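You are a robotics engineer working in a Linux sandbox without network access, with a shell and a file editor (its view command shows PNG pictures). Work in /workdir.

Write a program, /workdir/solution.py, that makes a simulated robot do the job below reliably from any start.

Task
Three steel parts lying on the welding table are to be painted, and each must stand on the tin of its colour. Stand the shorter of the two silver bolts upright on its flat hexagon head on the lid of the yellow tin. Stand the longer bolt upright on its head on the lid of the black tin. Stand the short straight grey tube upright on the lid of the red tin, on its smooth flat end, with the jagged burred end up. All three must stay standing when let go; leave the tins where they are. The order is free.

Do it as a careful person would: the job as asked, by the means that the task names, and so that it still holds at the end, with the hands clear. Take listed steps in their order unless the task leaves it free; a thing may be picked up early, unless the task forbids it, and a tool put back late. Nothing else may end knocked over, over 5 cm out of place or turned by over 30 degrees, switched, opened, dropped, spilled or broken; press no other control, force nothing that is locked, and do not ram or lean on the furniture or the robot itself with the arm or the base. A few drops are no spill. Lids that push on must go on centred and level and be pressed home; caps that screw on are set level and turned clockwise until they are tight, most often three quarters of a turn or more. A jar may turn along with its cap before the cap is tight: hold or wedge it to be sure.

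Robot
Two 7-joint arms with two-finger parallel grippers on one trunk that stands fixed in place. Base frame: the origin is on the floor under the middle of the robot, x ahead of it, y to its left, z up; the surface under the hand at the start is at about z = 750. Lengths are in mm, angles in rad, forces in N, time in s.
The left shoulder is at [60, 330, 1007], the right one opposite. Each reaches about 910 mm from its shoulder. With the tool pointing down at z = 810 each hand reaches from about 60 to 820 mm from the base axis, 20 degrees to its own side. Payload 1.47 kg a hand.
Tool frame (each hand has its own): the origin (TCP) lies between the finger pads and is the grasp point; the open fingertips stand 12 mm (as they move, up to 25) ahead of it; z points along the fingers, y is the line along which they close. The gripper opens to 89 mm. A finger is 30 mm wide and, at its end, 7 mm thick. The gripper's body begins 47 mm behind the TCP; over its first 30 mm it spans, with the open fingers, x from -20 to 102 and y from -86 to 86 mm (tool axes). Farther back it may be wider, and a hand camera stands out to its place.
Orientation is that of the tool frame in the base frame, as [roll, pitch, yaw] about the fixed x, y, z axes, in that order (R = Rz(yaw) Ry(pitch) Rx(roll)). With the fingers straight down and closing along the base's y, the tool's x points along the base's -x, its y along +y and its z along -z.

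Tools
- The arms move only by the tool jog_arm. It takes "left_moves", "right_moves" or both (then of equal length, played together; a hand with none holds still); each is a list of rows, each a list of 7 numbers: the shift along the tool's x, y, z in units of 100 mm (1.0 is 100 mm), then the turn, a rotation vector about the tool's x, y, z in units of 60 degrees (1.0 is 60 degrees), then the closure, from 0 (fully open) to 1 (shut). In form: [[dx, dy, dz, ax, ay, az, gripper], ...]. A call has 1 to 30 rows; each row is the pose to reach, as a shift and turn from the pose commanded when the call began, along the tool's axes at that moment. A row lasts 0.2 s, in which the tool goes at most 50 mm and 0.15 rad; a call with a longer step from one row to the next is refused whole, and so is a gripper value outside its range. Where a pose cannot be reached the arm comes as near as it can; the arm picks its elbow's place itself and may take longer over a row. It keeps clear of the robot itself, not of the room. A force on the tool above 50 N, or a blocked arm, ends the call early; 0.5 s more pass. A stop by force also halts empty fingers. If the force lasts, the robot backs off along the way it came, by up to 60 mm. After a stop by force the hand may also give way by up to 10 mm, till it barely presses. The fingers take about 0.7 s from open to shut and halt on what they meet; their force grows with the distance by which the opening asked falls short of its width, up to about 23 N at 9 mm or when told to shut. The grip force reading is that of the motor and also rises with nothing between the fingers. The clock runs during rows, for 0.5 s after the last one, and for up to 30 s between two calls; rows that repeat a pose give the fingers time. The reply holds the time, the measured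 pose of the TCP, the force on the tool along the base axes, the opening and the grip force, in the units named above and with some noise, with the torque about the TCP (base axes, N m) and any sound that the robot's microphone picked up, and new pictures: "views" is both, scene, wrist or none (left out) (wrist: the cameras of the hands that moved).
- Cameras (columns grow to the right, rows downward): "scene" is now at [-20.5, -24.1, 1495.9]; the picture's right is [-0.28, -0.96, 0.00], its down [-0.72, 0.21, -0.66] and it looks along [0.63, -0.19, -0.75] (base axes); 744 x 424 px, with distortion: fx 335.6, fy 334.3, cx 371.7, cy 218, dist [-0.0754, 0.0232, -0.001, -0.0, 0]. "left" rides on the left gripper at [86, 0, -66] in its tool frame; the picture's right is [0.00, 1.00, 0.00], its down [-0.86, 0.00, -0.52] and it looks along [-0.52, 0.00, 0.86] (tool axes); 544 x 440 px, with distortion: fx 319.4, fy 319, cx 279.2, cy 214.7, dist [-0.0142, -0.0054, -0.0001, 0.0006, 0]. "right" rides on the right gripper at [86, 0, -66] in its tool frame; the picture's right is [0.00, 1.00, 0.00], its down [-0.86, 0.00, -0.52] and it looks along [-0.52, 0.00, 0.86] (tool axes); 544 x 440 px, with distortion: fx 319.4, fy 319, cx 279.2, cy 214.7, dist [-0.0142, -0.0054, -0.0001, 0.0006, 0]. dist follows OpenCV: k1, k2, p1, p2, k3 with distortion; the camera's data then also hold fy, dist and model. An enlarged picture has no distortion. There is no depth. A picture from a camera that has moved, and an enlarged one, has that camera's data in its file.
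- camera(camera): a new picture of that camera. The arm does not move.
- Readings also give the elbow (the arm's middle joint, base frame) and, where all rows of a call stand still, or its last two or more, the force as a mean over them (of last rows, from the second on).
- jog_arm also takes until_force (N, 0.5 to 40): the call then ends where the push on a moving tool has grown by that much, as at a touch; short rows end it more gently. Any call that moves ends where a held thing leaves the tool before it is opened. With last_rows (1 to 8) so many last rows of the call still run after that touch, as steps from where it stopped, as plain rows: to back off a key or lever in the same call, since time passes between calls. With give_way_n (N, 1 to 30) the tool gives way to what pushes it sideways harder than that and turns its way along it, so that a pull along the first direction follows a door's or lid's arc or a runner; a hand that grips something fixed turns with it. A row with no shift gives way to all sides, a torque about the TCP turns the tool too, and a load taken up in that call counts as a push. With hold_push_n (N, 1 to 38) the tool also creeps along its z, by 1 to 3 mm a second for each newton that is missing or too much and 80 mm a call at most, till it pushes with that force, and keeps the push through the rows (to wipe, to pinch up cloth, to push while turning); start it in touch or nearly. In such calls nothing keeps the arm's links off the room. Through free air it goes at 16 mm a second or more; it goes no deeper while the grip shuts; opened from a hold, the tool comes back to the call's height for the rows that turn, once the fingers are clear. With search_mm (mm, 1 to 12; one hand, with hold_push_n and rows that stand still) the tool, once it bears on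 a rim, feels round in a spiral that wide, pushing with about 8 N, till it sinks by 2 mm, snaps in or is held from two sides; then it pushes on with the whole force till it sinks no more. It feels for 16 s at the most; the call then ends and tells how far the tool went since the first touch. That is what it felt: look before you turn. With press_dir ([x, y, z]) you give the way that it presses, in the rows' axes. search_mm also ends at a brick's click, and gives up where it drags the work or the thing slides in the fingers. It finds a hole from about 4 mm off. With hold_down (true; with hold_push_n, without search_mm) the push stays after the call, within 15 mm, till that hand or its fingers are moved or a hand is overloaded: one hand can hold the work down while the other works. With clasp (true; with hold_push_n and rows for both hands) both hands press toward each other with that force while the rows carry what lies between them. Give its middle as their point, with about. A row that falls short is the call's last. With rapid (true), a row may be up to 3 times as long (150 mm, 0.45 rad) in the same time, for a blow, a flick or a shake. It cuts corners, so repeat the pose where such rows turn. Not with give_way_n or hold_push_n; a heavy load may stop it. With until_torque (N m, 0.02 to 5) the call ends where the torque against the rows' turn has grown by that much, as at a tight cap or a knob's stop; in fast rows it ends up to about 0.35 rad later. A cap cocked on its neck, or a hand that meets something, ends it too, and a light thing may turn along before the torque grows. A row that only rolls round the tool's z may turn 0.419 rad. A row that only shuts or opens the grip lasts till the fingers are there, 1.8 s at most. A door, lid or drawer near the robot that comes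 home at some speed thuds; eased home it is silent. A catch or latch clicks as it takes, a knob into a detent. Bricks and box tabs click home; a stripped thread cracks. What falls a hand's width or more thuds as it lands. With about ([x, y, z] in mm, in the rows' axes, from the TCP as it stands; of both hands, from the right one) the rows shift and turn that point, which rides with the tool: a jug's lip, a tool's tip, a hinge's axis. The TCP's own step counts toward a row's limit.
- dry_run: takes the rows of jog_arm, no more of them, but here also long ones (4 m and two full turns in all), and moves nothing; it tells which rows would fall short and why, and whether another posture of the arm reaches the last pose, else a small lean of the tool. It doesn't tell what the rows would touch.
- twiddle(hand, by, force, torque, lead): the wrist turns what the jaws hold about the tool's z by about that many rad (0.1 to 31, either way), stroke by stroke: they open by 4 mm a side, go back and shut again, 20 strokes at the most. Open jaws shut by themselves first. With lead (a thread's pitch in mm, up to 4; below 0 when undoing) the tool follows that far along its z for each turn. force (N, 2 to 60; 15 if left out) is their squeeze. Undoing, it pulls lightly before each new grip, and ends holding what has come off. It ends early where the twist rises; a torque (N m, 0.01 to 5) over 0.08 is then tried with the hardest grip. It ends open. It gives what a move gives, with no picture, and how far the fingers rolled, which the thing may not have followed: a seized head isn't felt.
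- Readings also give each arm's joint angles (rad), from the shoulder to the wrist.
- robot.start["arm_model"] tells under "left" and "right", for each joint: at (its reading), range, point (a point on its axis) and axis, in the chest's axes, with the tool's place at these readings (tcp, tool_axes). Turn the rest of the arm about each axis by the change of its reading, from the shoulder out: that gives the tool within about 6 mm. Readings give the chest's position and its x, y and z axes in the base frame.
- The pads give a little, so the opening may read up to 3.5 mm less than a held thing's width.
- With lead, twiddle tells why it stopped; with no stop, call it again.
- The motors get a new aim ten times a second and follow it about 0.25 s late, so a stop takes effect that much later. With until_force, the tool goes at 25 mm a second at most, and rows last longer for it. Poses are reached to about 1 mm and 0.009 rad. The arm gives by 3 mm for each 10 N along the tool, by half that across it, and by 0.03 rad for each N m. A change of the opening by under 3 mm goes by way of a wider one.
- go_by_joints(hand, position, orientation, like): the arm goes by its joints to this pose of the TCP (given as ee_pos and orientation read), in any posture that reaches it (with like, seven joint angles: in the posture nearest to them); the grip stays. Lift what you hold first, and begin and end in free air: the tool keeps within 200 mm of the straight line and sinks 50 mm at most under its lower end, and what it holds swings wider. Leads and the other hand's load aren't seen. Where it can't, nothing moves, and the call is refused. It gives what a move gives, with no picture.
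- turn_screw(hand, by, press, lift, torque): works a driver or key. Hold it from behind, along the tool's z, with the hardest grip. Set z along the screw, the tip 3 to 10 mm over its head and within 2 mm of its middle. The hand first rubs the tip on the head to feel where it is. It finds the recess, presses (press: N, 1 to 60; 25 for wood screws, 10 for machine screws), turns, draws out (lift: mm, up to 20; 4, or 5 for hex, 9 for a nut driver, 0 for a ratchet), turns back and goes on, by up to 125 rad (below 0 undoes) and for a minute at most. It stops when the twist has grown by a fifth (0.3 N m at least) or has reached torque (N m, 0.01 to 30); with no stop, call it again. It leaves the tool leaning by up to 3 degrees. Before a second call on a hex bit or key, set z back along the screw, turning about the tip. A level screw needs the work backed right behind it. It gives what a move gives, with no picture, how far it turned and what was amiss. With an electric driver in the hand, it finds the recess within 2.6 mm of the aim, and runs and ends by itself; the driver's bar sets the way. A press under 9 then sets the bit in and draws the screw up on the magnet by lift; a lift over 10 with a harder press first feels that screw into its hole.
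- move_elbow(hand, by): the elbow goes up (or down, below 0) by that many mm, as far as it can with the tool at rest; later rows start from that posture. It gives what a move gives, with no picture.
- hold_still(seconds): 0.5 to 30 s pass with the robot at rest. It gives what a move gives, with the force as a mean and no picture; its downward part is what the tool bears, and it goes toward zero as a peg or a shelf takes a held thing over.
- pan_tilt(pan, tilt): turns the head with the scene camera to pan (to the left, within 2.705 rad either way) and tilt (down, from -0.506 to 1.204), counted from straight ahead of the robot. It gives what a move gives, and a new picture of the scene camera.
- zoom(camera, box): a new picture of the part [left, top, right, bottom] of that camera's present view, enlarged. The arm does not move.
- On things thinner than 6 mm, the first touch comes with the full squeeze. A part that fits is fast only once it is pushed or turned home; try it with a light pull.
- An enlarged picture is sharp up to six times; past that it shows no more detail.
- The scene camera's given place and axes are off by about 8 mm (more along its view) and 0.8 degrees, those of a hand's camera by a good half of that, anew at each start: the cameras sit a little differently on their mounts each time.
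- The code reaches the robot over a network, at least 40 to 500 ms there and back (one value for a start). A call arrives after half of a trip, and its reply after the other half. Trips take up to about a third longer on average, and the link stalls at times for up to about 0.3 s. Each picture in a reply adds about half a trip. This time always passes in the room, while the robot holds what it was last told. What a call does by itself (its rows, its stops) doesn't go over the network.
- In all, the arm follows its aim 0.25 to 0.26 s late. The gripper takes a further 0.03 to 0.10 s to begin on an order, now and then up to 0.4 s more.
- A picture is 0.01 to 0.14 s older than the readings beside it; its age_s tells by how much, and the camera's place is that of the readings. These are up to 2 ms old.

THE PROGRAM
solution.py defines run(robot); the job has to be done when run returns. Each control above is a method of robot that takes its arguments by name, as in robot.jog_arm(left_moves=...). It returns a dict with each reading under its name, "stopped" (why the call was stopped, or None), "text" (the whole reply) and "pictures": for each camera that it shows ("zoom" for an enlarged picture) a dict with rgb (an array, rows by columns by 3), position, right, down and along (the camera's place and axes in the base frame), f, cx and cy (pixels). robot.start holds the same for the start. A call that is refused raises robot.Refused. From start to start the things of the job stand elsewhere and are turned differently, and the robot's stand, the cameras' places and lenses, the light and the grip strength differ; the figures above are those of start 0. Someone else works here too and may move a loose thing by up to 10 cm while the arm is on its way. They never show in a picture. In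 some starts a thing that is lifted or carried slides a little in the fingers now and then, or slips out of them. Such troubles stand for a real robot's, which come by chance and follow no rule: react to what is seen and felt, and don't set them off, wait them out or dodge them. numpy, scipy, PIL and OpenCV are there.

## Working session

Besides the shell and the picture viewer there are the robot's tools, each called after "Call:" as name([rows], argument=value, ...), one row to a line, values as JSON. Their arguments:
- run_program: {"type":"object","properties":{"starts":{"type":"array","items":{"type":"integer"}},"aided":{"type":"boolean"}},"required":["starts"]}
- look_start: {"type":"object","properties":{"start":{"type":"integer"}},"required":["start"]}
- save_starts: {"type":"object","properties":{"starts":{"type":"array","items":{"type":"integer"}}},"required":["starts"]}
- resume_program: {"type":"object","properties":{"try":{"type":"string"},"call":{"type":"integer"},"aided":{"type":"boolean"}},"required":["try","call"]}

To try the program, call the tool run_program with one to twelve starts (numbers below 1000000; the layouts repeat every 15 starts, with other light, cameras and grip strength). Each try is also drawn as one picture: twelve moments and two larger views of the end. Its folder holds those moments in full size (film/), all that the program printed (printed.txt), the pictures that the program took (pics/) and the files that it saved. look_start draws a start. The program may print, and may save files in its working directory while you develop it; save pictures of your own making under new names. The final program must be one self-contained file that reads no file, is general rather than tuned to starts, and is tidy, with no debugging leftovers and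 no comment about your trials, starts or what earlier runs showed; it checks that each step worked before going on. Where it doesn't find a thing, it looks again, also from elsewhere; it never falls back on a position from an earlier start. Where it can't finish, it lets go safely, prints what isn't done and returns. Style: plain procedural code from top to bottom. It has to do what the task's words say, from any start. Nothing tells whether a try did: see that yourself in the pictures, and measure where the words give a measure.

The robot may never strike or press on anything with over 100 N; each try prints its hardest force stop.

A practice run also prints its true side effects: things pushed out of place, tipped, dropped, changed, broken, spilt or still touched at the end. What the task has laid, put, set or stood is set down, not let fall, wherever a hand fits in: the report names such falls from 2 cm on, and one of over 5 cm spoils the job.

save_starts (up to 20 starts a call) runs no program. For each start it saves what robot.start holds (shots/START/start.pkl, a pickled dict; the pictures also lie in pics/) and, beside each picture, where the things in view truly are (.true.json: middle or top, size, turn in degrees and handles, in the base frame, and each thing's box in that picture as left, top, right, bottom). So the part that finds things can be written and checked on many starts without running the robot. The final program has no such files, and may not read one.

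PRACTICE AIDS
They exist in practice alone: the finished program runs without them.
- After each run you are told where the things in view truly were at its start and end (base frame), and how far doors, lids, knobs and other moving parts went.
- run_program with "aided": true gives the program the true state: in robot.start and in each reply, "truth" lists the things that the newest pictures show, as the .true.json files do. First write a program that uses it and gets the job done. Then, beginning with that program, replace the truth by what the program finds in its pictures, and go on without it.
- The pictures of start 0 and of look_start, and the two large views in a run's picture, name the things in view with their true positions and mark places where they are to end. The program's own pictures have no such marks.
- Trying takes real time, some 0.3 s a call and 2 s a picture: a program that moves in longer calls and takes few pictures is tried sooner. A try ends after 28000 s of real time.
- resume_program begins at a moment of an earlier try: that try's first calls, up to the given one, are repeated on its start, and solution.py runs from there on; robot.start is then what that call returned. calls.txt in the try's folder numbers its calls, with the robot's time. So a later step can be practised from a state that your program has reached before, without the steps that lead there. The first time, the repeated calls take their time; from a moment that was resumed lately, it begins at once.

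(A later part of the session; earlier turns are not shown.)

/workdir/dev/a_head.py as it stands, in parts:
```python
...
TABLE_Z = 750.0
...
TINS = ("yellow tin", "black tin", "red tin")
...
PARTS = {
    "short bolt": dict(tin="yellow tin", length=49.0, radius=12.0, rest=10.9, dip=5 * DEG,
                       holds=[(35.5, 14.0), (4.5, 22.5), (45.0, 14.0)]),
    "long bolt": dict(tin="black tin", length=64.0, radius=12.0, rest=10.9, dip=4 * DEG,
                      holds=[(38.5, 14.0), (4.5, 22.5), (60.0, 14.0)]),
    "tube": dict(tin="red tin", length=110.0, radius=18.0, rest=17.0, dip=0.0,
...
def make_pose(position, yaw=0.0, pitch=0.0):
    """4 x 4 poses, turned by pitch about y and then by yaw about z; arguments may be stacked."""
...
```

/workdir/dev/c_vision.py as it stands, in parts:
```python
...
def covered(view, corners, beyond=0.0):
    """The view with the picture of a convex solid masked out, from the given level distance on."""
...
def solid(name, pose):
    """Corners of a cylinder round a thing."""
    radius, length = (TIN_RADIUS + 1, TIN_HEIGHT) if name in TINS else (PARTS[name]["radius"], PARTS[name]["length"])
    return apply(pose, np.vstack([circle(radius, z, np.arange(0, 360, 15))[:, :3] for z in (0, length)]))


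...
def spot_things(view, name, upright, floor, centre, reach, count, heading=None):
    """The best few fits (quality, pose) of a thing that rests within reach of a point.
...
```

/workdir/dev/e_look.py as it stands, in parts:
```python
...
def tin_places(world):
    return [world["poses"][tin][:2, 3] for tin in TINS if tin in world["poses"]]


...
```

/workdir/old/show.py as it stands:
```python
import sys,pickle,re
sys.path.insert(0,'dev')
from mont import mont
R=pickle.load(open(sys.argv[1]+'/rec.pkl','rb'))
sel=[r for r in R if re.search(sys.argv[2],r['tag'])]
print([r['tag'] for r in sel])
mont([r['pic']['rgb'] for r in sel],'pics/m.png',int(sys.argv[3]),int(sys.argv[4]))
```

```bash
cd /workdir; cat dev/e_look.py
```

```text
# ---------------------------------------------------------------- looking

def view_from(world, camera, picture):
    """A camera's picture as a view from its corrected place, with the fingers masked out."""
    if camera == "scene":
        return make_view(picture, world["offsets"][camera])
    tool = tool_pose(world, camera)
    view = make_view(picture, tool[:3, :3] @ world["offsets"][camera])
    for corners in finger_solids(tool, finger_gap(world, camera)):
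        view = covered(view, corners)
    return view


def glance(world, hand):
    return view_from(world, hand, world["robot"].camera(camera=hand)["pictures"][hand])


def zoom_on(world, camera, picture, point, half):
    """A new, enlarged view of what lies within half mm of a point in the camera's picture."""
    view = view_from(world, camera, picture)
    size = np.array(view["sight"].shape[::-1])
    extent = size * min(0.5, half * pixels_per_mm(view, point) / size[1])
    centre = np.clip(project(view, point), extent, size - extent)
    box = np.rint([*(centre - extent), *(centre + extent)]).astype(int).tolist()
    return view_from(world, camera, world["robot"].zoom(camera=camera, box=box)["pictures"]["zoom"])


def head_look(world, point, half):
    for hand in HANDS:
        park(world, hand)
    return zoom_on(world, "scene", world["head picture"], point, half)


def hand_look(world, point, half, slant, without, tried):
    """An enlarged view of a point from a hand, about slant off the vertical and not from where it was tried."""
    yaws, tilts = grid(np.arange(0, 360, 20) * DEG, np.arange(-60, 61, 15) * DEG).T
    eyes = make_pose(point, yaws, np.pi + tilts) @ make_pose([0, 0, -300.0])
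    goals = eyes @ make_pose([0, 0, 0], 0, CAMERA_TILT) @ make_pose(-CAMERA_PLACE)
    sight_lines = np.linspace(point, eyes[:, :3, 3], 16, axis=1)[:, 2:]
    sight_room = gap_to_posts(sight_lines, np.zeros(14), obstacles(world, without))
    drawback = 8 * np.abs(np.abs(tilts) - slant) + np.maximum(0, 50 - sight_room) / 6
    for eye in tried:
        drawback += np.maximum(0, 200 - np.linalg.norm(eyes[:, :3, 3] - eye, axis=1)) / 25
    for _ in range(3):
        options = []
        for hand in HANDS:
            joints, cost = rate_poses(world, hand, goals, FULL_GAP, obstacles(world))
            cost += drawback + 0.5 * np.linalg.norm(joints - joints_now(world, hand), axis=1)
            cost[goals[:, 2, 3] < LID_Z + 60] = np.inf
            options.append((cost.min(), hand, np.argmin(cost), joints))
        cost, hand, best, joints = min(options)
        if not np.isfinite(cost):
            break
        make_way_for(world, hand)
        if travel(world, hand, goals[best], joints[best]):
            set_fingers(world, hand, FULL_GAP)
            tried.append(eyes[best, :3, 3])
            picture = world["robot"].camera(camera=hand)["pictures"][hand]
            calibrate(world, hand, picture)
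            return zoom_on(world, hand, picture, point, half)
        world["shunned"][hand].append(goals[best])
    return None


def calibrate(world, hand, picture):
    """Improve the place of a hand's camera from its picture, till that place is well known."""
    if world["calibration"][hand] < 0.6:
        offset, quality = camera_offset(picture, tool_pose(world, hand), finger_gap(world, hand))
        say("calibrate", hand, offset.round(1), round(quality, 2))  # DEV
        if quality > world["calibration"][hand]:
            world["offsets"][hand], world["calibration"][hand] = offset, quality


def tin_places(world):
    return [world["poses"][tin][:2, 3] for tin in TINS if tin in world["poses"]]


def sightings(world, view, name, centre, reach):
    """Likely fits (quality, pose) of a thing near a point, the best first, however it may rest."""
    count = 3 + reach // 50
    if name in TINS:
        fits = [fit for fit in spot_things(view, name, True, TABLE_Z, centre, reach, count)
                if name_tin(view, fit[1]) == name]
    else:
        for other, pose in world["poses"].items():
            if other != name:
                beyond = np.linalg.norm(pose[:2, 3] - view["eye"][:2]) - 15 if other in TINS else 0.0
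                view = covered(view, solid(other, pose), max(beyond, 0.0))
        fits = []
        for upright in (False, True):
            fits += spot_things(view, name, upright, TABLE_Z, centre, reach, count)
            for place in tin_places(world):
                if np.abs(place - centre).max() < reach + 20:
                    fits += spot_things(view, name, upright, LID_Z, place, 40, 4)
    note(world, view, name, centre, reach, best_first(fits))  # DEV
    return best_first(fit for fit in fits if fit[0] > LIKELY)


def inspect(world, name, guess):
    """Look closely, from several sides if need be, at where a thing seems to be.

    True if it is there; its pose is then noted.
    """
    tried, fits = [], []
    for _ in range(3):
        pose = fits[0][1] if fits else guess
        middle, slant = middle_of(name, pose), (45 if name in TINS else 60) * DEG * is_upright(pose)
        view = hand_look(world, middle, 105, slant, name, tried)
        if view:
            fits = best_first(fits + sightings(world, view, name, middle[:2], 56))
        if not view or (fits[0][0] > PLAIN if fits else len(tried) == 2):
            break
    if not fits or fits[0][0] < SURE:
        return False
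    world["poses"][name] = fits[0][1]
    world["first places"].setdefault(name, middle_of(name, fits[0][1])[:2])
    return True


def nearest_first(places, near):
    return sorted(places, key=lambda place: np.linalg.norm(place - near))


def search_with_head(world, name, near):
    """Scan the table piece by piece and inspect what looks like the thing. True once it is found."""
    places = [near] + nearest_first(grid([330, 590, 880], [-380, 0, 380]), near)
    level = LID_Z - 20 if name in TINS else TABLE_Z + 20
    leads = []
    for place in places:
        leads += sightings(world, head_look(world, np.r_[place, level], 170), name, place, 260)
        leads = best_first((quality, pose) for quality, pose in leads
                           if quality > LIKELY + np.linalg.norm(pose[:2, 3] - near) / 5000)[:3]
        while leads and (leads[0][0] > SURE or place is places[-1]):
            _, pose = leads.pop(0)
            if inspect(world, name, pose):
                if name in TINS:
                    world["head errors"].append(world["offsets"]["scene"] + (world["poses"][name] - pose)[:3, 3])
                    world["offsets"]["scene"] = np.mean(world["head errors"], 0)
                return True
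    return False


def search_with_hands(world, name, near):
    """Look from above: near a place, behind the tins, then all over the table. True once the thing is found."""
    hidden = [place + 90 * unit(place) for place in tin_places(world)]
    everywhere = grid(range(300, 1000, 200), range(-400, 401, 200))
    for place in [near] + nearest_first(hidden, near) + nearest_first(everywhere, near):
        view = hand_look(world, np.r_[place, TABLE_Z], 150, 15 * DEG, name, [])
        fits = sightings(world, view, name, place, 160) if view else []
        if fits and inspect(world, name, fits[0][1]):
            return True
    return False


def is_still_there(world, name):
    """Whether the head sees a thing in its noted pose."""
    pose = world["poses"][name]
    middle = middle_of(name, pose)
    fits = sightings(world, head_look(world, middle, 110), name, middle[:2], 28)
    return any(quality > max(SURE, fits[0][0]) - 0.05 and seen[:3, 2] @ pose[:3, 2] > 0.97
               and mismatch(name, seen, pose) < 14 for quality, seen in fits)


def forget(world, name):
    """Drop a thing's noted pose; the search for it will begin there."""
    world["last places"][name] = middle_of(name, world["poses"].pop(name))[:2]


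def survey(world):
    """Bring the noted poses of all things up to date; what can't be found is left out."""
    for name in (*TINS, *PARTS):
        if name in world["poses"] and not (is_still_there(world, name) or inspect(world, name, world["poses"][name])):
            forget(world, name)
        if name not in world["poses"] and world["vain searches"][name] < 2:
            near = world["last places"].get(name, MIDDLE_OF_REACH)
            if not (search_with_head(world, name, near) or search_with_hands(world, name, near)):
                world["vain searches"][name] += 1


def refit(world, hand, name, tolerance):
    """A thing's pose as seen from where the hand is; None if it isn't within tolerance of its noted pose.

    A part that a tin hides from there keeps its noted pose.
    """
    pose, view = world["poses"][name], glance(world, hand)
    if name in PARTS:
        sight_lines = np.linspace(apply(pose, part_spheres(name)[1:3, :3]), view["eye"], 30, axis=1)
        if gap_to_posts(sight_lines, np.zeros(30), obstacles(world, without=name)).min() < 3:
            return pose
    centre, reach = middle_of(name, pose)[:2], 60 if name in TINS else 24
    fits = spot_things(view, name, is_upright(pose), floor_of(pose), centre, reach, 8, heading_of(pose))
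    note(world, view, name, centre, reach, fits)  # DEV
    quality, seen = max(fits, key=lambda fit: fit[0] + 0.1 * (mismatch(name, fit[1], pose) < tolerance))
    return seen if quality > AS_EXPECTED and mismatch(name, seen, pose) < tolerance else None
```

```bash
cd /workdir; cat dev/f_main.py; cat dev/z_dev.py dev/inject.py dev/build.py
```

```text
# ---------------------------------------------------------------- handling

def is_holding(world, hand, grip):
    return (abs(finger_gap(world, hand) - grip["width"] + 1) < 4 and world["reply"][hand + "_grasp_force"] > 4
            and "left the tool" not in (world["reply"]["stopped"] or ""))


def let_go(world, hand, grip, upright):
    """Open gently and draw the hand clear: back from a standing part, up from a lying one."""
    set_fingers(world, hand, grip["width"] + 1, grip["width"] + 7, grip["opening"])
    nudge(world, hand, 65 * (-tool_pose(world, hand)[:3, 2] if upright else UP))


def over_tins(pose, least):
    """A tool pose raised by the least height or more, so that the hand clears any tin, wherever it now stands."""
    return shifted(pose, max(least, LID_Z + 60 - pose[2, 3]) * UP)


def take(world, name, plan):
    """Close the hand on a part. True if it then holds the part; if not, the hand is drawn clear."""
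    hand, grip, pose = plan["hand"], plan["grip"], plan["take"]["pose"]
    upright = is_upright(pose)
    make_way_for(world, hand)
    set_fingers(world, hand, grip["opening"])
    goal = pose @ grip["pose"]
    if not travel(world, hand, over_tins(goal, 100 if upright else 65), plan["take"]["joints"]):
        return False
    if not upright:
        free = jog(world, hand, shifted(goal, 60 * UP), step=5.0, until_force=5.0)
        pose = refit(world, hand, name, 18)
        if not free or pose is None:
            nudge(world, hand, 65 * UP)
            return False
        world["poses"][name], goal = pose, pose @ grip["pose"]
    ready = (jog(world, hand, shifted(goal, (90 if upright else 45) * UP), step=5.0, until_force=5.0)
             and jog(world, hand, shifted(goal, (0 if upright else 4) * UP), step=5.0, until_force=5.0))
    if ready and not upright:
        if touch_down(world, hand, 14):
            stretch = (fingertip_reach(grip["width"]) - fingertip_reach(grip["opening"])) * -goal[2, 2]
            goal[2, 3] = tool_pose(world, hand)[2, 3] + stretch + 1.2
        ready = jog(world, hand, goal) and refit(world, hand, name, 8) is not None
    if ready and is_at(world, hand, goal):
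        set_fingers(world, hand, grip["width"] + 8, 0)
        if is_holding(world, hand, grip):
            return True
        set_fingers(world, hand, grip["opening"])
    let_go(world, hand, grip, upright)
    return False


def carry(world, name, plan, way):
    """Bring the held part over the pose in which it is to be put. True if it is still held there."""
    hand, grip = plan["hand"], plan["grip"]
    load = part_spheres(name)
    load[:, :3] = apply(np.linalg.inv(grip["pose"]), load[:, :3])
    goal = way["pose"] @ grip["pose"]
    hover = shifted(goal, 40 * UP) if way is plan["put"] else over_tins(goal, 40)
    for steady in (True, False):
        arrived = travel(world, hand, hover, way["joints"], load, steady)
        if arrived or not is_holding(world, hand, grip):
            break
    return arrived and is_holding(world, hand, grip)


def set_down(world, name, plan, way):
    """Put the held part on the table or on its tin, and let go once it bears there. True if that was done."""
    hand, grip, target = plan["hand"], plan["grip"], way["pose"].copy()
    tin = PARTS[name]["tin"] if way is plan["put"] and is_upright(target) else None
    if not carry(world, name, plan, way):
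        return False
    if tin:
        seen = refit(world, hand, tin, 16)
        if seen is None:
            return False
        world["poses"][tin], target[:2, 3] = seen, seen[:2, 3]
    goal = target @ grip["pose"]
    bears = (jog(world, hand, shifted(goal, 12 * UP), step=4.0, until_force=5.0) and touch_down(world, hand, 22)
             and np.linalg.norm(tool_pose(world, hand)[:2, 3] - goal[:2, 3]) < 6)
    say("bears", bears, "dz", round(tool_pose(world, hand)[2, 3] - goal[2, 3], 1))  # DEV
    if not bears or not is_holding(world, hand, grip):
        return False
    if tin and not shows_wall(glance(world, hand), world["poses"][tin]):
        say("NO WALL", WALL)  # DEV
        return False
    if tin: say("wall", WALL)  # DEV
    held(world, name, hand, grip)  # DEV
    let_go(world, hand, grip, is_upright(target))
    world["poses"][name] = target
    return True


def move_part(world, name, plan):
    """Carry out a plan. A part that can't be put where it is to go is laid back; one that slips out is left."""
    hand, grip = plan["hand"], plan["grip"]
    show_plan(world, name, plan)  # DEV
    if not take(world, name, plan):
        say("TAKE FAILED")  # DEV
        aimed = plan["take"]["pose"]
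        if not inspect(world, name, aimed):
            forget(world, name)
        elif mismatch(name, world["poses"][name], aimed) < 15:
            world["shunned"][hand].append(aimed @ grip["pose"])
        return
    del world["poses"][name]
    world["fallen"].discard(name)
    for way in (plan["put"], plan["take"]):
        if set_down(world, name, plan, way):
            return
        if not is_holding(world, hand, grip):
            break
        say("SET DOWN FAILED")  # DEV
        world["shunned"][hand].append(way["pose"] @ grip["pose"])
    else:
        touch_down(world, hand, tool_pose(world, hand)[2, 3] - TABLE_Z)
    say("LOST", name, tool_pose(world, hand)[:3, 3].round())  # DEV
    last = tool_pose(world, hand) @ np.linalg.inv(grip["pose"])
    world["last places"][name] = middle_of(name, last)[:2]
    world["fallen"].add(name)
    let_go(world, hand, grip, is_upright(last))


def is_done(world, name):
    """Whether a part was last seen standing well on the lid of its tin, and was set there."""
    if name not in world["poses"] or PARTS[name]["tin"] not in world["poses"] or name in world["fallen"]:
        return False
    return is_upright(world["poses"][name]) and mismatch(name, world["poses"][name], lid_pose(world, name)) < 20


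def next_move(world):
    """The next part to move and its plan. The farthest tin comes first, so no hand reaches past a standing part."""
    names = [name for name in PARTS if name in world["poses"] and PARTS[name]["tin"] in world["poses"]
             and not is_done(world, name) and world["attempts"][name] < ATTEMPTS_PER_PART]
    for name in sorted(names, key=lambda name: -lid_pose(world, name)[0, 3]):
        plan = plan_move(world, name)
        if plan:
            return name, plan
        say("NO PLAN", name)  # DEV
    return None, None


# ---------------------------------------------------------------- the job

def run(robot):
    world = {
        "robot": robot,
        "reply": robot.pan_tilt(pan=0.0, tilt=0.9),
        "arms": {hand: read_arm(robot.start, hand) for hand in HANDS},
        "closure": dict.fromkeys(HANDS, 0.0),
        "parked": set(),
        "shunned": {hand: [] for hand in HANDS},
        "offsets": dict.fromkeys(("scene", *HANDS), np.zeros(3)),
        "calibration": dict.fromkeys(HANDS, 0.0),
        "head errors": [],
        "poses": {},
        "first places": {},
        "last places": {},
        "fallen": set(),
        "attempts": Counter(),
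        "vain searches": Counter(),
    }
    world["head picture"] = world["reply"]["pictures"]["scene"]

    while True:
        survey(world)
        name, plan = next_move(world)
        if plan is None:
            break
        world["attempts"][name] += 1
        move_part(world, name, plan)

    for hand in HANDS:
        park(world, hand)
    for name, part in PARTS.items():
        if not is_done(world, name):
            print(f"Not done: the {name} was not seen standing on the {part['tin']}.")


import pickle, sys, time, traceback
NAMES={'40 mm hex bolt':'short bolt','55 mm hex bolt':'long bolt','tube stub':'tube','black enamel tin':'black tin','yellow enamel tin':'yellow tin','primer tin':'red tin'}
REC=[]; LINES=[]; TRUTH={}; LAST={}
np.set_printoptions(precision=2,suppress=True,linewidth=250,legacy='1.25' if np.__version__[0]=='2' else False)
def say(*a): LINES.append('%6.1f '%LAST.get('clock',0)+' '.join(map(str,a)))
class Spy:
    def __init__(s,r): s.r=r; s.start=r.start; s.Refused=r.Refused
    def __getattr__(s,k):
        def f(**kw):
            try: r=getattr(s.r,k)(**kw)
            except s.Refused as e: say('refused',k,str(e)[:200]); raise
            if 'clock' in r: LAST['clock']=r['clock']
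            if r.get('pictures'):
                LAST['cam']=kw.get('camera','scene'); TRUTH.clear(); TRUTH.update({NAMES[t['name']]:t for t in r.get('truth') or [] if t['name'] in NAMES})
            return r
        return f
def log(world, hand, what, goal=None):
    r=world['reply']; s=''
    if goal is not None:
        m=np.linalg.inv(tool_pose(world,hand))@goal
        s='miss %.1f %.3f'%(np.linalg.norm(m[:3,3]),Rotation.from_matrix(m[:3,:3]).magnitude())
    say('   .',hand[0],what,r[hand+'_ee_pos'],s,'gap',r[hand+'_finger_gap'],r[hand+'_grasp_force'],'F',r[hand+'_contact_force'],'q',np.round(joints_now(world,hand),2),(r['stopped'] or '')[:110],'THUD' if 'thud' in r['text'] else '')
def brief(name,p):
    return '%s %s%s'%(middle_of(name,p)[:2].round().astype(int),'up' if is_upright(p) else '%d'%(heading_of(p)/DEG),' lid' if floor_of(p)>800 else '')
def note(world,view,name,centre,reach,fits):
    f=sys._getframe(1); tag=f.f_code.co_name
    if tag=='sightings': tag=f.f_back.f_code.co_name
    tag=tag.replace('_with','')
    if tag=='refit': tag+=str(f.f_locals['tolerance'])
    t=TRUTH.get(name)
    err=' TRUE %s yaw %d tilt %d'%(np.round(t['centre']).astype(int),t['yaw'],t.get('tilt',0)) if t else ''
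    say('#%d'%len(REC),tag,LAST['cam'],name,'; '.join('%.2f %s'%(q,brief(name,p)) for q,p in fits[:2]),err)
    v=dict(view); v['rgb']=cv2.imencode('.png',view['rgb'])[1]; v['open']=cv2.imencode('.png',view['open'])[1]
    REC.append(dict(tag=tag,cam=LAST['cam'],name=name,view=v,centre=centre,reach=reach,fits=fits,truth=dict(TRUTH),poses=dict(world['poses'])))
def held(world,name,hand,grip):
    t=TRUTH.get(name); p=tool_pose(world,hand)@np.linalg.inv(grip['pose'])
    if t and is_upright(p): say('held',name,np.round(t['centre']-middle_of(name,p),1),'tilt',t.get('tilt'))
def show_plan(world,name,p):
    if sum('FAILED' in l for l in LINES)>12: raise RuntimeError('too many failures')
    g=p['grip']
    say('== PLAN',name,p['hand'],'STAND' if is_upright(p['put']['pose']) else 'lay','lean %d w%d'%(np.degrees(np.arcsin(-g['pose'][2,2])),g['width']),'cost %.1f'%p['cost'],brief(name,p['take']['pose']),'->',brief(name,p['put']['pose']))
job=run
def run(robot):
    t0=time.time()
    try: job(Spy(robot))
    except Exception: say('CRASH',traceback.format_exc()); print(traceback.format_exc()[-700:])
    finally:
        pickle.dump(REC,open('rec.pkl','wb')); open('log.txt','w').write('\n'.join(LINES)+'\n')
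    print('clock %d real %d'%(LAST['clock'],time.time()-t0),{k:sum(k in l for l in LINES) for k in ('PLAN','LOST','FAILED','REFUSED')})


real_carry=carry; DONE=set(); RNG=np.random.default_rng()
def carry(world,name,plan,way):
    hand,grip=plan['hand'],plan['grip']
    if name in DONE or not is_upright(way['pose']): return real_carry(world,name,plan,way)
    kind=RNG.choice(KINDS); way=dict(way)
    if kind=='near':
        d=(plan['take']['pose']-way['pose'])[:2,3]; a=np.arctan2(d[1],d[0])+RNG.uniform(-.9,.9)
        way['pose']=shifted(way['pose'],RNG.uniform(45,80)*np.array([np.cos(a),np.sin(a),0]))
    if kind=='table':
        w=best_way(world,name,hand,grip,make_pose([*middle_of(name,plan['take']['pose'])[:2],750]),plan['take']['joints'])
        if np.isfinite(w['cost']): way=w
    if kind=='lie':
        W=[best_way(world,name,hand,grip,lying_pose(name,way['pose'][:2,3],h,LID_Z),plan['take']['joints']) for h in RNG.uniform(0,6.3,6)]
        W=[w for w in W if w['cost']<6]
        if W: way=W[0]
    if not real_carry(world,name,plan,way): return False
    DONE.add(name); say('INJECT',kind,name); print('inject',kind,name)
    if kind in('low','table','lie'): nudge(world,hand,-(28 if kind=='low' else 35)*UP)
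    set_fingers(world,hand,grip['width']+7,grip['opening'])
    return False
KINDS=['near','near','near','low','hover','table','lie']
import sys,re
s=''.join(open('dev/%s.py'%n).read() for n in ('a_head','b_motion','d_plan','c_vision','e_look','f_main'))
if sys.argv[1]=='final':
    s=''.join(l for l in s.splitlines(True) if '# DEV' not in l)
else:
    s+=open('dev/z_dev.py').read()
    for extra in sys.argv[2:]: s+=open('dev/%s.py'%extra).read()
compile(s,'solution.py','exec')
open('solution.py','w').write(s); print(s.count('\n'),'lines')
```

```bash
cd /workdir; cat dev/common.py dev/show.py dev/t_reg.py dev/t_cases.py dev/t_mc2.py dev/t_mc.py dev/stats.py dev/t_fam.py; ls runs | tail -30; diff old/dev_009/e_look.py dev/e_look.py; nproc
```

```text
import sys,pickle,glob,re,time,os
sys.path.insert(0,'dev')
from mont import mont
exec(''.join(open('dev/%s.py'%n).read() for n in ('a_head','b_motion','d_plan','c_vision','e_look','f_main')))
np.set_printoptions(precision=2,suppress=True,linewidth=200,legacy='1.25')
def say(*a): pass
def note(*a): pass
def brief(name,p):
    return '%s %s%s'%(middle_of(name,p)[:2].round().astype(int),'up' if is_upright(p) else '%d'%(heading_of(p)/DEG),' lid' if floor_of(p)>800 else '')
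def recs(pattern,tag='.',idx=None):
    for d in sorted(glob.glob('runs/'+pattern)):
        if not os.path.exists(d+'/rec.pkl'): continue
        for i,r in enumerate(pickle.load(open(d+'/rec.pkl','rb'))):
            if re.search(tag,r['tag']+' '+r['cam']+' '+r['name']) and (idx is None or i in idx):
                v=dict(r['view']); v['rgb']=cv2.imdecode(v['rgb'],-1); v['open']=cv2.imdecode(v['open'],-1)
                r['id']=d[5:]+':%d'%i
                yield r,v
def draw(im,v,kind,pose,col=(0,255,0)):
    m=OUTLINES[kind]; f=facing(v,pose[None])[0]; h=(v['eye']-pose[:3,3])@pose[:3,2]
    for p,w,s in zip(project(v,apply(f,m['points'])),m['member']@m['weights'],m['shown']*(h-m['points'][:,2])>=0):
        if s and w>0 and abs(p).max()<1e4: cv2.circle(im,(int(round(p[0])),int(round(p[1]))),1,col,-1)
exec(open('dev/common.py').read())
ims=[]
for a in sys.argv[3:]:
    pat,sel=a.split(':')
    num=re.fullmatch(r'[\d,]+',sel)
    for r,v in recs(pat,'.' if num else sel,set(map(int,sel.split(','))) if num else None):
        im=v['rgb'].copy(); im[cv2.Canny(v['open']*255,50,100)>0]=(255,0,255)
        if r['fits']: draw(im,v,r['name'],r['fits'][0][1])
        cv2.putText(im,r['id'][4:]+' '+r['tag'],(4,18),0,0.6,(255,255,0),2); ims.append(im)
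w=int(sys.argv[2]); mont(ims,'pics/m.png',int(sys.argv[1]),w,int(w*max(i.shape[0]/i.shape[1] for i in ims)))
exec(open('dev/common.py').read())
import collections; D=collections.defaultdict(list)
for r,v in recs(sys.argv[1],'(inspect|still).* (tube|.*bolt)|inspect|search.*bolt'):
    n=r['name']; t=r['truth'].get(n); w=dict(poses={k:p for k,p in r['poses'].items()})
    if 'still' in r['tag'] and int(r['id'].split(':')[1])%3: continue
    for m in [n]+([{'short bolt':'long bolt','long bolt':'short bolt'}[n]] if 'bolt' in n and r['tag']!='search' else []):
        LIKELY=0; f=sightings(w,v,m,r['centre'],r['reach']); t=r['truth'].get(m)
        if f:
            ok=bool(t and np.linalg.norm(middle_of(m,f[0][1])[:2]-t['centre'][:2])<14)
            D[r['tag'],m.split()[-1],'other' if m!=n else '',ok].append((round(f[0][0],2),r['id'][9:]))
for k in sorted(D): print(k,len(D[k]),sorted(D[k],reverse=not k[-1])[:7])
exec(open('dev/t_plan.py').read().split('if __name')[0])
def gap_of(w,n,p):
    L=PARTS[n]['length']; z=np.linspace(0,L,14); r=np.where(z<10,12,7) if n!='tube' else 17+0*z
    pts=apply(p,np.vstack([np.c_[0*z,f*r,z] for f in (-1,0,1)]))
    posts=obstacles(w,n); return (np.linalg.norm(pts[:,None,:2]-posts[:,:2],axis=2)-posts[:,2]).min()
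def cases(seed,count):
    rng=np.random.default_rng(seed)
    for k in range(count):
        s=rng.integers(15); w=load(s)
        order=sorted(PARTS,key=lambda n:-w['poses'][PARTS[n]['tin']][0,3]); i=rng.integers(3); n=order[i]
        for m in order[:i]: w['poses'][m]=lid_pose(w,m)
        a=w['first places'][n]; b=w['first places'][PARTS[n]['tin']]
        c0=a+(b-a)*rng.uniform(0.3,1)+rng.normal(0,20,2); c=c0+rng.normal(0,45,2); h=rng.uniform(0,6.28)
        tins=np.array([w['poses'][t][:2,3] for t in TINS])
        for it in range(200):
            p=lying_pose(n,c,h)
            if gap_of(w,n,p)>0: break
            t=tins[np.argmin(np.linalg.norm(tins-c,axis=1))]; c=c+unit(c-t)*rng.uniform(0,14)+rng.normal(0,2,2); h+=rng.normal(0,.1)
        w['poses'][n]=p; w['attempts'][n]=2
        yield k,s,w,n,p
exec(open('dev/t_fam.py').read().split('if __name')[0])
F={n:family(n,'') for n in PARTS}; C=Counter()
for k,s,w,n,p in cases(1,300):
    if k%2!=int(sys.argv[1]) or gap_of(w,n,p)>12: continue
    t0=time.time(); pl=plan_move(w,n)
    head='%d %d %s %s %d gap %.0f'%(k,s,n,middle_of(n,p)[:2].round(),round(heading_of(p)/DEG),gap_of(w,n,p))
    if pl is None: print(head,'NONE',feas(w,n,p,all_grips(n,False)),flush=True); continue
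    g=pl['grip']
    print(head,pl['hand'][0],'STAND' if is_upright(pl['put']['pose']) else 'lay','w%d o%d z%d'%(g['width'],g['opening']-g['width'],g['pose'][2,3]),'c %.1f/%.1f'%(pl['take']['cost'],pl['cost']),route(w,n,pl),'%.0fs'%(time.time()-t0),flush=True)
exec(open('dev/t_plan.py').read().split('if __name')[0])
rng=np.random.default_rng(int(sys.argv[1]))
for k in range(int(sys.argv[2])):
    s=rng.integers(15); w=load(s)
    order=sorted(PARTS,key=lambda n:-w['poses'][PARTS[n]['tin']][0,3]); i=rng.integers(3); n=order[i]
    for m in order[:i]: w['poses'][m]=lid_pose(w,m)
    tin=PARTS[n]['tin'] if rng.random()<.6 else TINS[rng.integers(3)]
    while True:
        a=rng.uniform(0,6.28); c=w['poses'][tin][:2,3]+rng.uniform(45,110)*np.array([np.cos(a),np.sin(a)])
        p=lying_pose(n,c,rng.uniform(0,6.28)); L=PARTS[n]['length']
        z=np.linspace(0,L,12); r=np.where(z<10,12,7) if n!='tube' else 17+0*z
        pts=apply(p,np.vstack([np.c_[0*z,f*r,z] for f in (-1,0,1)]))
        posts=obstacles(w,n); gap=(np.linalg.norm(pts[:,None,:2]-posts[:,:2],axis=2)-posts[:,2]).min()
        if 0<gap<12: break
    w['poses'][n]=p; w['attempts'][n]=2; t0=time.time()
    pl=plan_move(w,n); rel=round((heading_of(p)-a)/DEG)%360
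    if pl is None: print(s,n,tin,c.round(),'at',round(a/DEG),'head',round(heading_of(p)/DEG),'rel',rel,'gap %.0f'%gap,'NONE',flush=True)
    else: print(s,n,tin,c.round(),'at',round(a/DEG),'rel',rel,'gap %.0f'%gap,'STAND' if is_upright(pl['put']['pose']) else 'lay','w%d'%pl['grip']['width'],'c %.1f'%pl['take']['cost'],route(w,n,pl),'%.0fs'%(time.time()-t0),flush=True)
import sys,glob,re,collections,numpy as np
D=collections.defaultdict(lambda:([],[],[],[]))
for f in sum([glob.glob('runs/%s/log.txt'%p) for p in sys.argv[1:]],[]):
    for l in open(f):
        m=re.match(r'\s*\S+ #(\d+) (\S+) (\S+) (\w+ \w+|tube) (.*) TRUE \[(.*?)\]',l) 
        m=re.match(r'\s*\S+ #(\d+) (\S+) (\S+) (tube|\w+ \w+) (.*) TRUE \[(.*?)\]',l)
        if not m: continue
        t=np.array(m[6].split(),float); k=(m[2],'scene' if m[3]=='scene' else 'hand',m[4].split()[-1],'up' if t[2]>860 else '')
        F=[(float(q),np.linalg.norm(np.array(p.split(),float)-t[:2])) for q,p in re.findall(r'(-?\d\.\d\d) \[(.*?)\]',m[5])]
        tol=45 if m[2]=='search' else 14
        if F and F[0][1]<tol:
            D[k][0].append(F[0][0]); D[k][1].append(F[0][1])
            if len(F)>1: D[k][2].append(F[0][0]-F[1][0])
        else: D[k][3].append(F[0][0] if F else 0)
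for k in sorted(D):
    a,e,g,b=D[k]
    print(' '.join(k).ljust(32),'n%3d'%len(a),('q %.2f %.2f %.2f err %.0f margin %.2f'%(*np.percentile(a,[0,50,100]),max(e),min(g+[1]))) if a else '','| wrong n%d max %.2f'%(len(b),max(b)) if b else '')
exec(open('dev/t_cases.py').read())
def gen(name,hold,lean,room,flipped,tilt,skew):
    g=side_grip(name,hold,lean,room,flipped); place,width=hold
    R=np.eye(4); R[:3,:3]=Rotation.from_euler('zx',[tilt,skew]).as_matrix()
    T=make_pose([0,0,place]); lift=max(0,(g['opening']/2+7)*abs(np.sin(tilt))-(PARTS[name]['rest']-3)*(1-np.cos(tilt)))
    g['pose']=T@R@make_pose([lift/np.cos(tilt),0,0])@np.linalg.inv(T)@g['pose']
    g['opening']=width/np.cos(skew)+30*abs(np.tan(skew))+room
    return g
MORE={'short bolt':[(46,14.),(25,14.)],'long bolt':[(62,14.),(25,14.)],'tube':[(6,34.),(102,34.)]}
def family(n,kind):
    H=PARTS[n]['holds']+(MORE[n] if 'h' in kind else [])
    L=(0,-20,20,-36,36,-50,50)+((-60,60) if 'l' in kind else ())
    tl=(0,)+(((-18,18) if n=='tube' else (-14,14)) if 't' in kind else ())
    sk=(0,)+((-30,30) if 's' in kind else ())
    G=[gen(n,h,l*DEG,10. if 'n' in kind else 14.,f,t*DEG,s*DEG) for h,l,f,t,s in itertools.product(H,L,(0,1),tl,sk)]
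    if n!='tube': G+=[end_grip(n,l*DEG,f) for l in (-22,22,-38,38)+((0,-50,50,-60,60) if 'l' in kind else ()) for f in (0,1)]
    return G
def feas(w,n,p,G):
    posts=obstacles(w,n); free=0
    for o in sorted({round(g['opening'],1) for g in G}):
        T=p@np.array([g['pose'] for g in G if round(g['opening'],1)==o]); S=hand_spheres(o); C=apply(T,S[:,:3])
        T=T[(gap_to_posts(C,S[:,3],posts)>0)&((C[:,10:,2]-S[10:,3]).min(1)>750)]; free+=len(T)
        if len(T):
            for h in HANDS:
                if np.isfinite(rate_poses(w,h,T,o,posts)[1]).any(): return 'ok'
    return 'reach' if free else 'room'
if __name__=='__main__':
  kinds=['','l','lhn','lhnt','lhns','lhnts']; F={(n,k):family(n,k) for n in PARTS for k in kinds}; C={k:Counter() for k in kinds}
  for k,s,w,n,p in cases(1,300):
    r=feas(w,n,p,F[n,''])
    res=[r]+[('ok' if r=='ok' else feas(w,n,p,F[n,kind])) for kind in kinds[1:]]
    for kind,x in zip(kinds,res): C[kind][x]+=1
    if res[-1]!='ok': print(k,s,n,middle_of(n,p)[:2].round(),round(heading_of(p)/DEG),'gap %.0f'%gap_of(w,n,p),res[-1])
  for k in kinds: print(k,C[k])
006_start1
006_start12
006_start2
006_start3
006_start5
006_start6
006_start9
007_start34
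007_start37
007_start38
007_start40
007_start41
007_start43
007_start44
008_start45
008_start46
008_start47
008_start48
008_start50
008_start51
008_start55
008_start56
009_start49
009_start52
009_start53
009_start54
009_start57
009_start58
009_start59
009_start61
11c11,13
<     return covered(view, finger_solids(tool, finger_gap(world, camera)))
---
>     for corners in finger_solids(tool, finger_gap(world, camera)):
>         view = covered(view, corners)
>     return view
21c23
<     size = np.array(view["open"].shape[::-1])
---
>     size = np.array(view["sight"].shape[::-1])
85,87c87,90
<         solids = {other: solid(other, pose) for other, pose in world["poses"].items() if other != name}
<         table_view = covered(view, solids.values())
<         lid_view = covered(view, [solids[other] for other in solids if other in PARTS])
---
>         for other, pose in world["poses"].items():
>             if other != name:
>                 beyond = np.linalg.norm(pose[:2, 3] - view["eye"][:2]) - 15 if other in TINS else 0.0
>                 view = covered(view, solid(other, pose), max(beyond, 0.0))
90c93
<             fits += spot_things(table_view, name, upright, TABLE_Z, centre, reach, count)
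---
>             fits += spot_things(view, name, upright, TABLE_Z, centre, reach, count)
93c96
<                     fits += spot_things(lid_view, name, upright, LID_Z, place, 40, 4)
---
>                     fits += spot_things(view, name, upright, LID_Z, place, 40, 4)
2
```

```bash
cd /workdir; python3 - <<'E'
import re
p='dev/e_look.py'; s=open(p).read()
old=s[s.index('        for other, pose in world["poses"].items():\n            if other != name:\n                beyond'):s.index('        fits = []\n        for upright')]
new='''        for other in PARTS:
            if other != name and other in world["poses"]:
                view = covered(view, solid(other, world["poses"][other]))
        table_view = view
        for place in tin_places(world):
            behind = max(np.linalg.norm(place - view["eye"][:2]) - 15, 0.0)
            table_view = covered(table_view, solid(TINS[0], make_pose([*place, TABLE_Z])), behind)
'''
s=s.replace(old,new).replace('fits += spot_things(view, name, upright, TABLE_Z','fits += spot_things(table_view, name, upright, TABLE_Z')
open(p,'w').write(s)
p='dev/z_dev.py'; s=open(p).read()
s=s.replace("v['open']=cv2.imencode('.png',view['open'])[1]","v['sight']=cv2.imencode('.png',np.minimum(view['sight'],60000).astype(np.uint16))[1]")
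open(p,'w').write(s)
p='dev/common.py'; s=open(p).read()
s=s.replace("v['open']=cv2.imdecode(v['open'],-1)","v['sight']=np.float32(cv2.imdecode(v['sight'],-1)) if 'sight' in v else np.float32(cv2.imdecode(v.pop('open'),-1))*60000")
open(p,'w').write(s)
p='dev/show.py'; s=open(p).read()
s=s.replace("v['open']*255","np.uint8(v['sight']>50000)*255")
open(p,'w').write(s)
E
sed -n 78,104p dev/e_look.py; (time python3 dev/t_reg.py '006*' > /tmp/r6.txt 2>&1) & (time python3 dev/t_reg.py '007*' > /tmp/r7.txt 2>&1); wait; cat /tmp/r6.txt /tmp/r7.txt
```

```text
def sightings(world, view, name, centre, reach):
    """Likely fits (quality, pose) of a thing near a point, the best first, however it may rest."""
    count = 3 + reach // 50
    if name in TINS:
        fits = [fit for fit in spot_things(view, name, True, TABLE_Z, centre, reach, count)
                if name_tin(view, fit[1]) == name]
    else:
        for other in PARTS:
            if other != name and other in world["poses"]:
                view = covered(view, solid(other, world["poses"][other]))
        table_view = view
        for place in tin_places(world):
            behind = max(np.linalg.norm(place - view["eye"][:2]) - 15, 0.0)
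            table_view = covered(table_view, solid(TINS[0], make_pose([*place, TABLE_Z])), behind)
        fits = []
        for upright in (False, True):
            fits += spot_things(table_view, name, upright, TABLE_Z, centre, reach, count)
            for place in tin_places(world):
                if np.abs(place - centre).max() < reach + 20:
                    fits += spot_things(view, name, upright, LID_Z, place, 40, 4)
    note(world, view, name, centre, reach, best_first(fits))  # DEV
    return best_first(fit for fit in fits if fit[0] > LIKELY)


def inspect(world, name, guess):
('inspect', 'bolt', '', True) 26 [(0.55, '0:43'), (0.58, '12:13'), (0.58, '9:41'), (0.6, '0:16'), (0.61, '0:33'), (0.63, '12:11'), (0.63, '3:68')]
('inspect', 'bolt', 'other', False) 26 [(0.16, '9:24'), (0.15, '3:85'), (0.15, '12:11'), (0.13, '1:11'), (0.12, '3:68'), (0.12, '3:12'), (0.1, '0:14')]
('inspect', 'tin', '', True) 24 [(0.59, '6:12'), (0.63, '5:7'), (0.64, '5:5'), (0.65, '6:1'), (0.66, '3:9'), (0.67, '5:10'), (0.68, '0:7')]
('inspect', 'tube', '', True) 13 [(0.63, '12:36'), (0.67, '0:18'), (0.67, '9:89'), (0.68, '12:17'), (0.68, '2:15'), (0.68, '3:115'), (0.68, '6:19')]
('is_still_there', 'bolt', '', True) 31 [(0.53, '1:54'), (0.55, '5:42'), (0.55, '5:60'), (0.57, '12:33'), (0.58, '12:45'), (0.58, '3:123'), (0.59, '12:54')]
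('is_still_there', 'bolt', 'other', False) 31 [(0.16, '1:54'), (0.15, '9:78'), (0.13, '2:39'), (0.13, '12:45'), (0.13, '0:63'), (0.12, '6:63'), (0.12, '3:60')]
('is_still_there', 'tube', '', True) 12 [(0.58, '9:99'), (0.66, '3:78'), (0.66, '3:87'), (0.67, '3:51'), (0.69, '12:27'), (0.7, '2:33'), (0.7, '2:51')]
('search', 'bolt', '', False) 2 [(0.13, '6:13'), (0.11, '3:10')]
('search', 'bolt', '', True) 27 [(0.45, '5:11'), (0.48, '1:10'), (0.49, '0:32'), (0.49, '2:10'), (0.5, '0:13'), (0.5, '0:41'), (0.51, '12:10')]
('inspect', 'bolt', '', False) 1 [(0.12, '44:26')]
('inspect', 'bolt', '', True) 37 [(0.06, '40:37'), (0.28, '44:27'), (0.33, '44:20'), (0.39, '40:30'), (0.39, '40:36'), (0.43, '40:31'), (0.46, '44:83')]
('inspect', 'bolt', 'other', False) 38 [(0.24, '44:85'), (0.2, '43:32'), (0.17, '37:11'), (0.15, '44:47'), (0.13, '44:84'), (0.13, '43:41'), (0.13, '40:31')]
('inspect', 'tin', '', True) 21 [(0.6, '41:5'), (0.61, '43:5'), (0.62, '38:17'), (0.63, '40:9'), (0.64, '43:7'), (0.65, '40:3'), (0.66, '43:10')]
('inspect', 'tube', '', True) 8 [(0.66, '37:15'), (0.66, '38:24'), (0.69, '37:77'), (0.7, '34:28'), (0.7, '43:17'), (0.7, '44:16'), (0.71, '40:17')]
('is_still_there', 'bolt', '', True) 32 [(0.52, '41:54'), (0.54, '34:63'), (0.55, '44:36'), (0.56, '43:69'), (0.56, '44:66'), (0.57, '43:51'), (0.57, '43:78')]
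('is_still_there', 'bolt', 'other', False) 32 [(0.15, '44:75'), (0.15, '44:105'), (0.14, '44:57'), (0.13, '41:63'), (0.13, '41:54'), (0.13, '40:78'), (0.1, '43:78')]
('is_still_there', 'tube', '', True) 19 [(0.6, '44:87'), (0.6, '44:96'), (0.62, '43:63'), (0.62, '43:72'), (0.62, '43:81'), (0.65, '38:72'), (0.65, '38:81')]
('search', 'bolt', '', False) 9 [(0.24, '43:11'), (0.23, '34:20'), (0.14, '34:17'), (0.14, '34:16'), (0.13, '34:22'), (0.12, '38:18'), (0.12, '34:19')]
('search', 'bolt', '', True) 28 [(0.31, '34:15'), (0.35, '34:21'), (0.39, '34:14'), (0.44, '38:19'), (0.46, '37:10'), (0.47, '37:29'), (0.47, '44:11')]
real	2m17.224s
user	2m10.676s
sys	0m5.200s

real	2m50.351s
user	2m42.650s
sys	0m6.773s
```

```bash
cd /workdir; grep -E '#(30|31|35|36|37|38) ' runs/007_start40/log.txt; grep -E '#(19|20|21|26|27|28|83|84|85) ' runs/007_start44/log.txt; python3 dev/show.py 4 480 007_start40:30,31,36,37 007_start44:20,26,27,83
```

```text
 131.2 #30 inspect right short bolt 0.11 [395 -79] 176; 0.06 [399 -82] 29  TRUE [396 -72 759] yaw -90 tilt 95
 133.7 #31 inspect right short bolt 0.19 [401 -81] -179; 0.11 [402 -76] 10  TRUE [396 -72 759] yaw -90 tilt 95
 137.0 #35 is_still_there scene short bolt 0.00 [ 427 -120] 36; 0.00 [ 432 -115] -156  TRUE [396 -72 759] yaw -90 tilt 95
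 141.4 #36 inspect right short bolt 0.06 [400 -80] 30; 0.02 [415 -91] -73  TRUE [396 -72 759] yaw -90 tilt 95
 144.8 #37 inspect right short bolt 0.08 [397 -81] 26; 0.02 [418 -90] 101  TRUE [396 -72 759] yaw -90 tilt 95
 148.5 #38 search scene short bolt 0.51 [394 -72] -4; 0.29 [413 -71] 4  TRUE [396 -72 759] yaw -90 tilt 95
  65.5 #19 inspect left long bolt 0.35 [622  61] 10; 0.05 [618  62] -154  TRUE [630  63 759] yaw -89 tilt 93
  67.9 #20 inspect left long bolt 0.17 [616  61] -160; 0.04 [623  40] up  TRUE [630  63 759] yaw -89 tilt 93
  71.2 #21 is_still_there scene yellow tin 0.81 [ 688 -144] up  TRUE [ 692 -141  800] yaw -174 tilt 0
  75.6 #26 inspect left long bolt 0.11 [609  56] 28; 0.03 [604  55] -147  TRUE [630  63 759] yaw -89 tilt 93
  77.9 #27 inspect left long bolt 0.17 [616  62] -160; 0.17 [617  59] 11  TRUE [630  63 759] yaw -89 tilt 93
  81.3 #28 search scene long bolt 0.54 [628  64] 1; 0.40 [607  60] up  TRUE [630  63 759] yaw -89 tilt 93
 300.4 #83 inspect right short bolt 0.34 [ 624 -138] -112; 0.31 [ 619 -136] 66  TRUE [ 627 -139  759] yaw -31 tilt 95
 303.5 #84 inspect right short bolt 0.38 [ 626 -140] -119; 0.21 [ 619 -151] 70  TRUE [ 627 -139  759] yaw -31 tilt 95
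 311.7 #85 inspect left short bolt 0.63 [ 626 -139] -115; 0.43 [ 629 -136] 72  TRUE [ 627 -139  759] yaw -31 tilt 95
```

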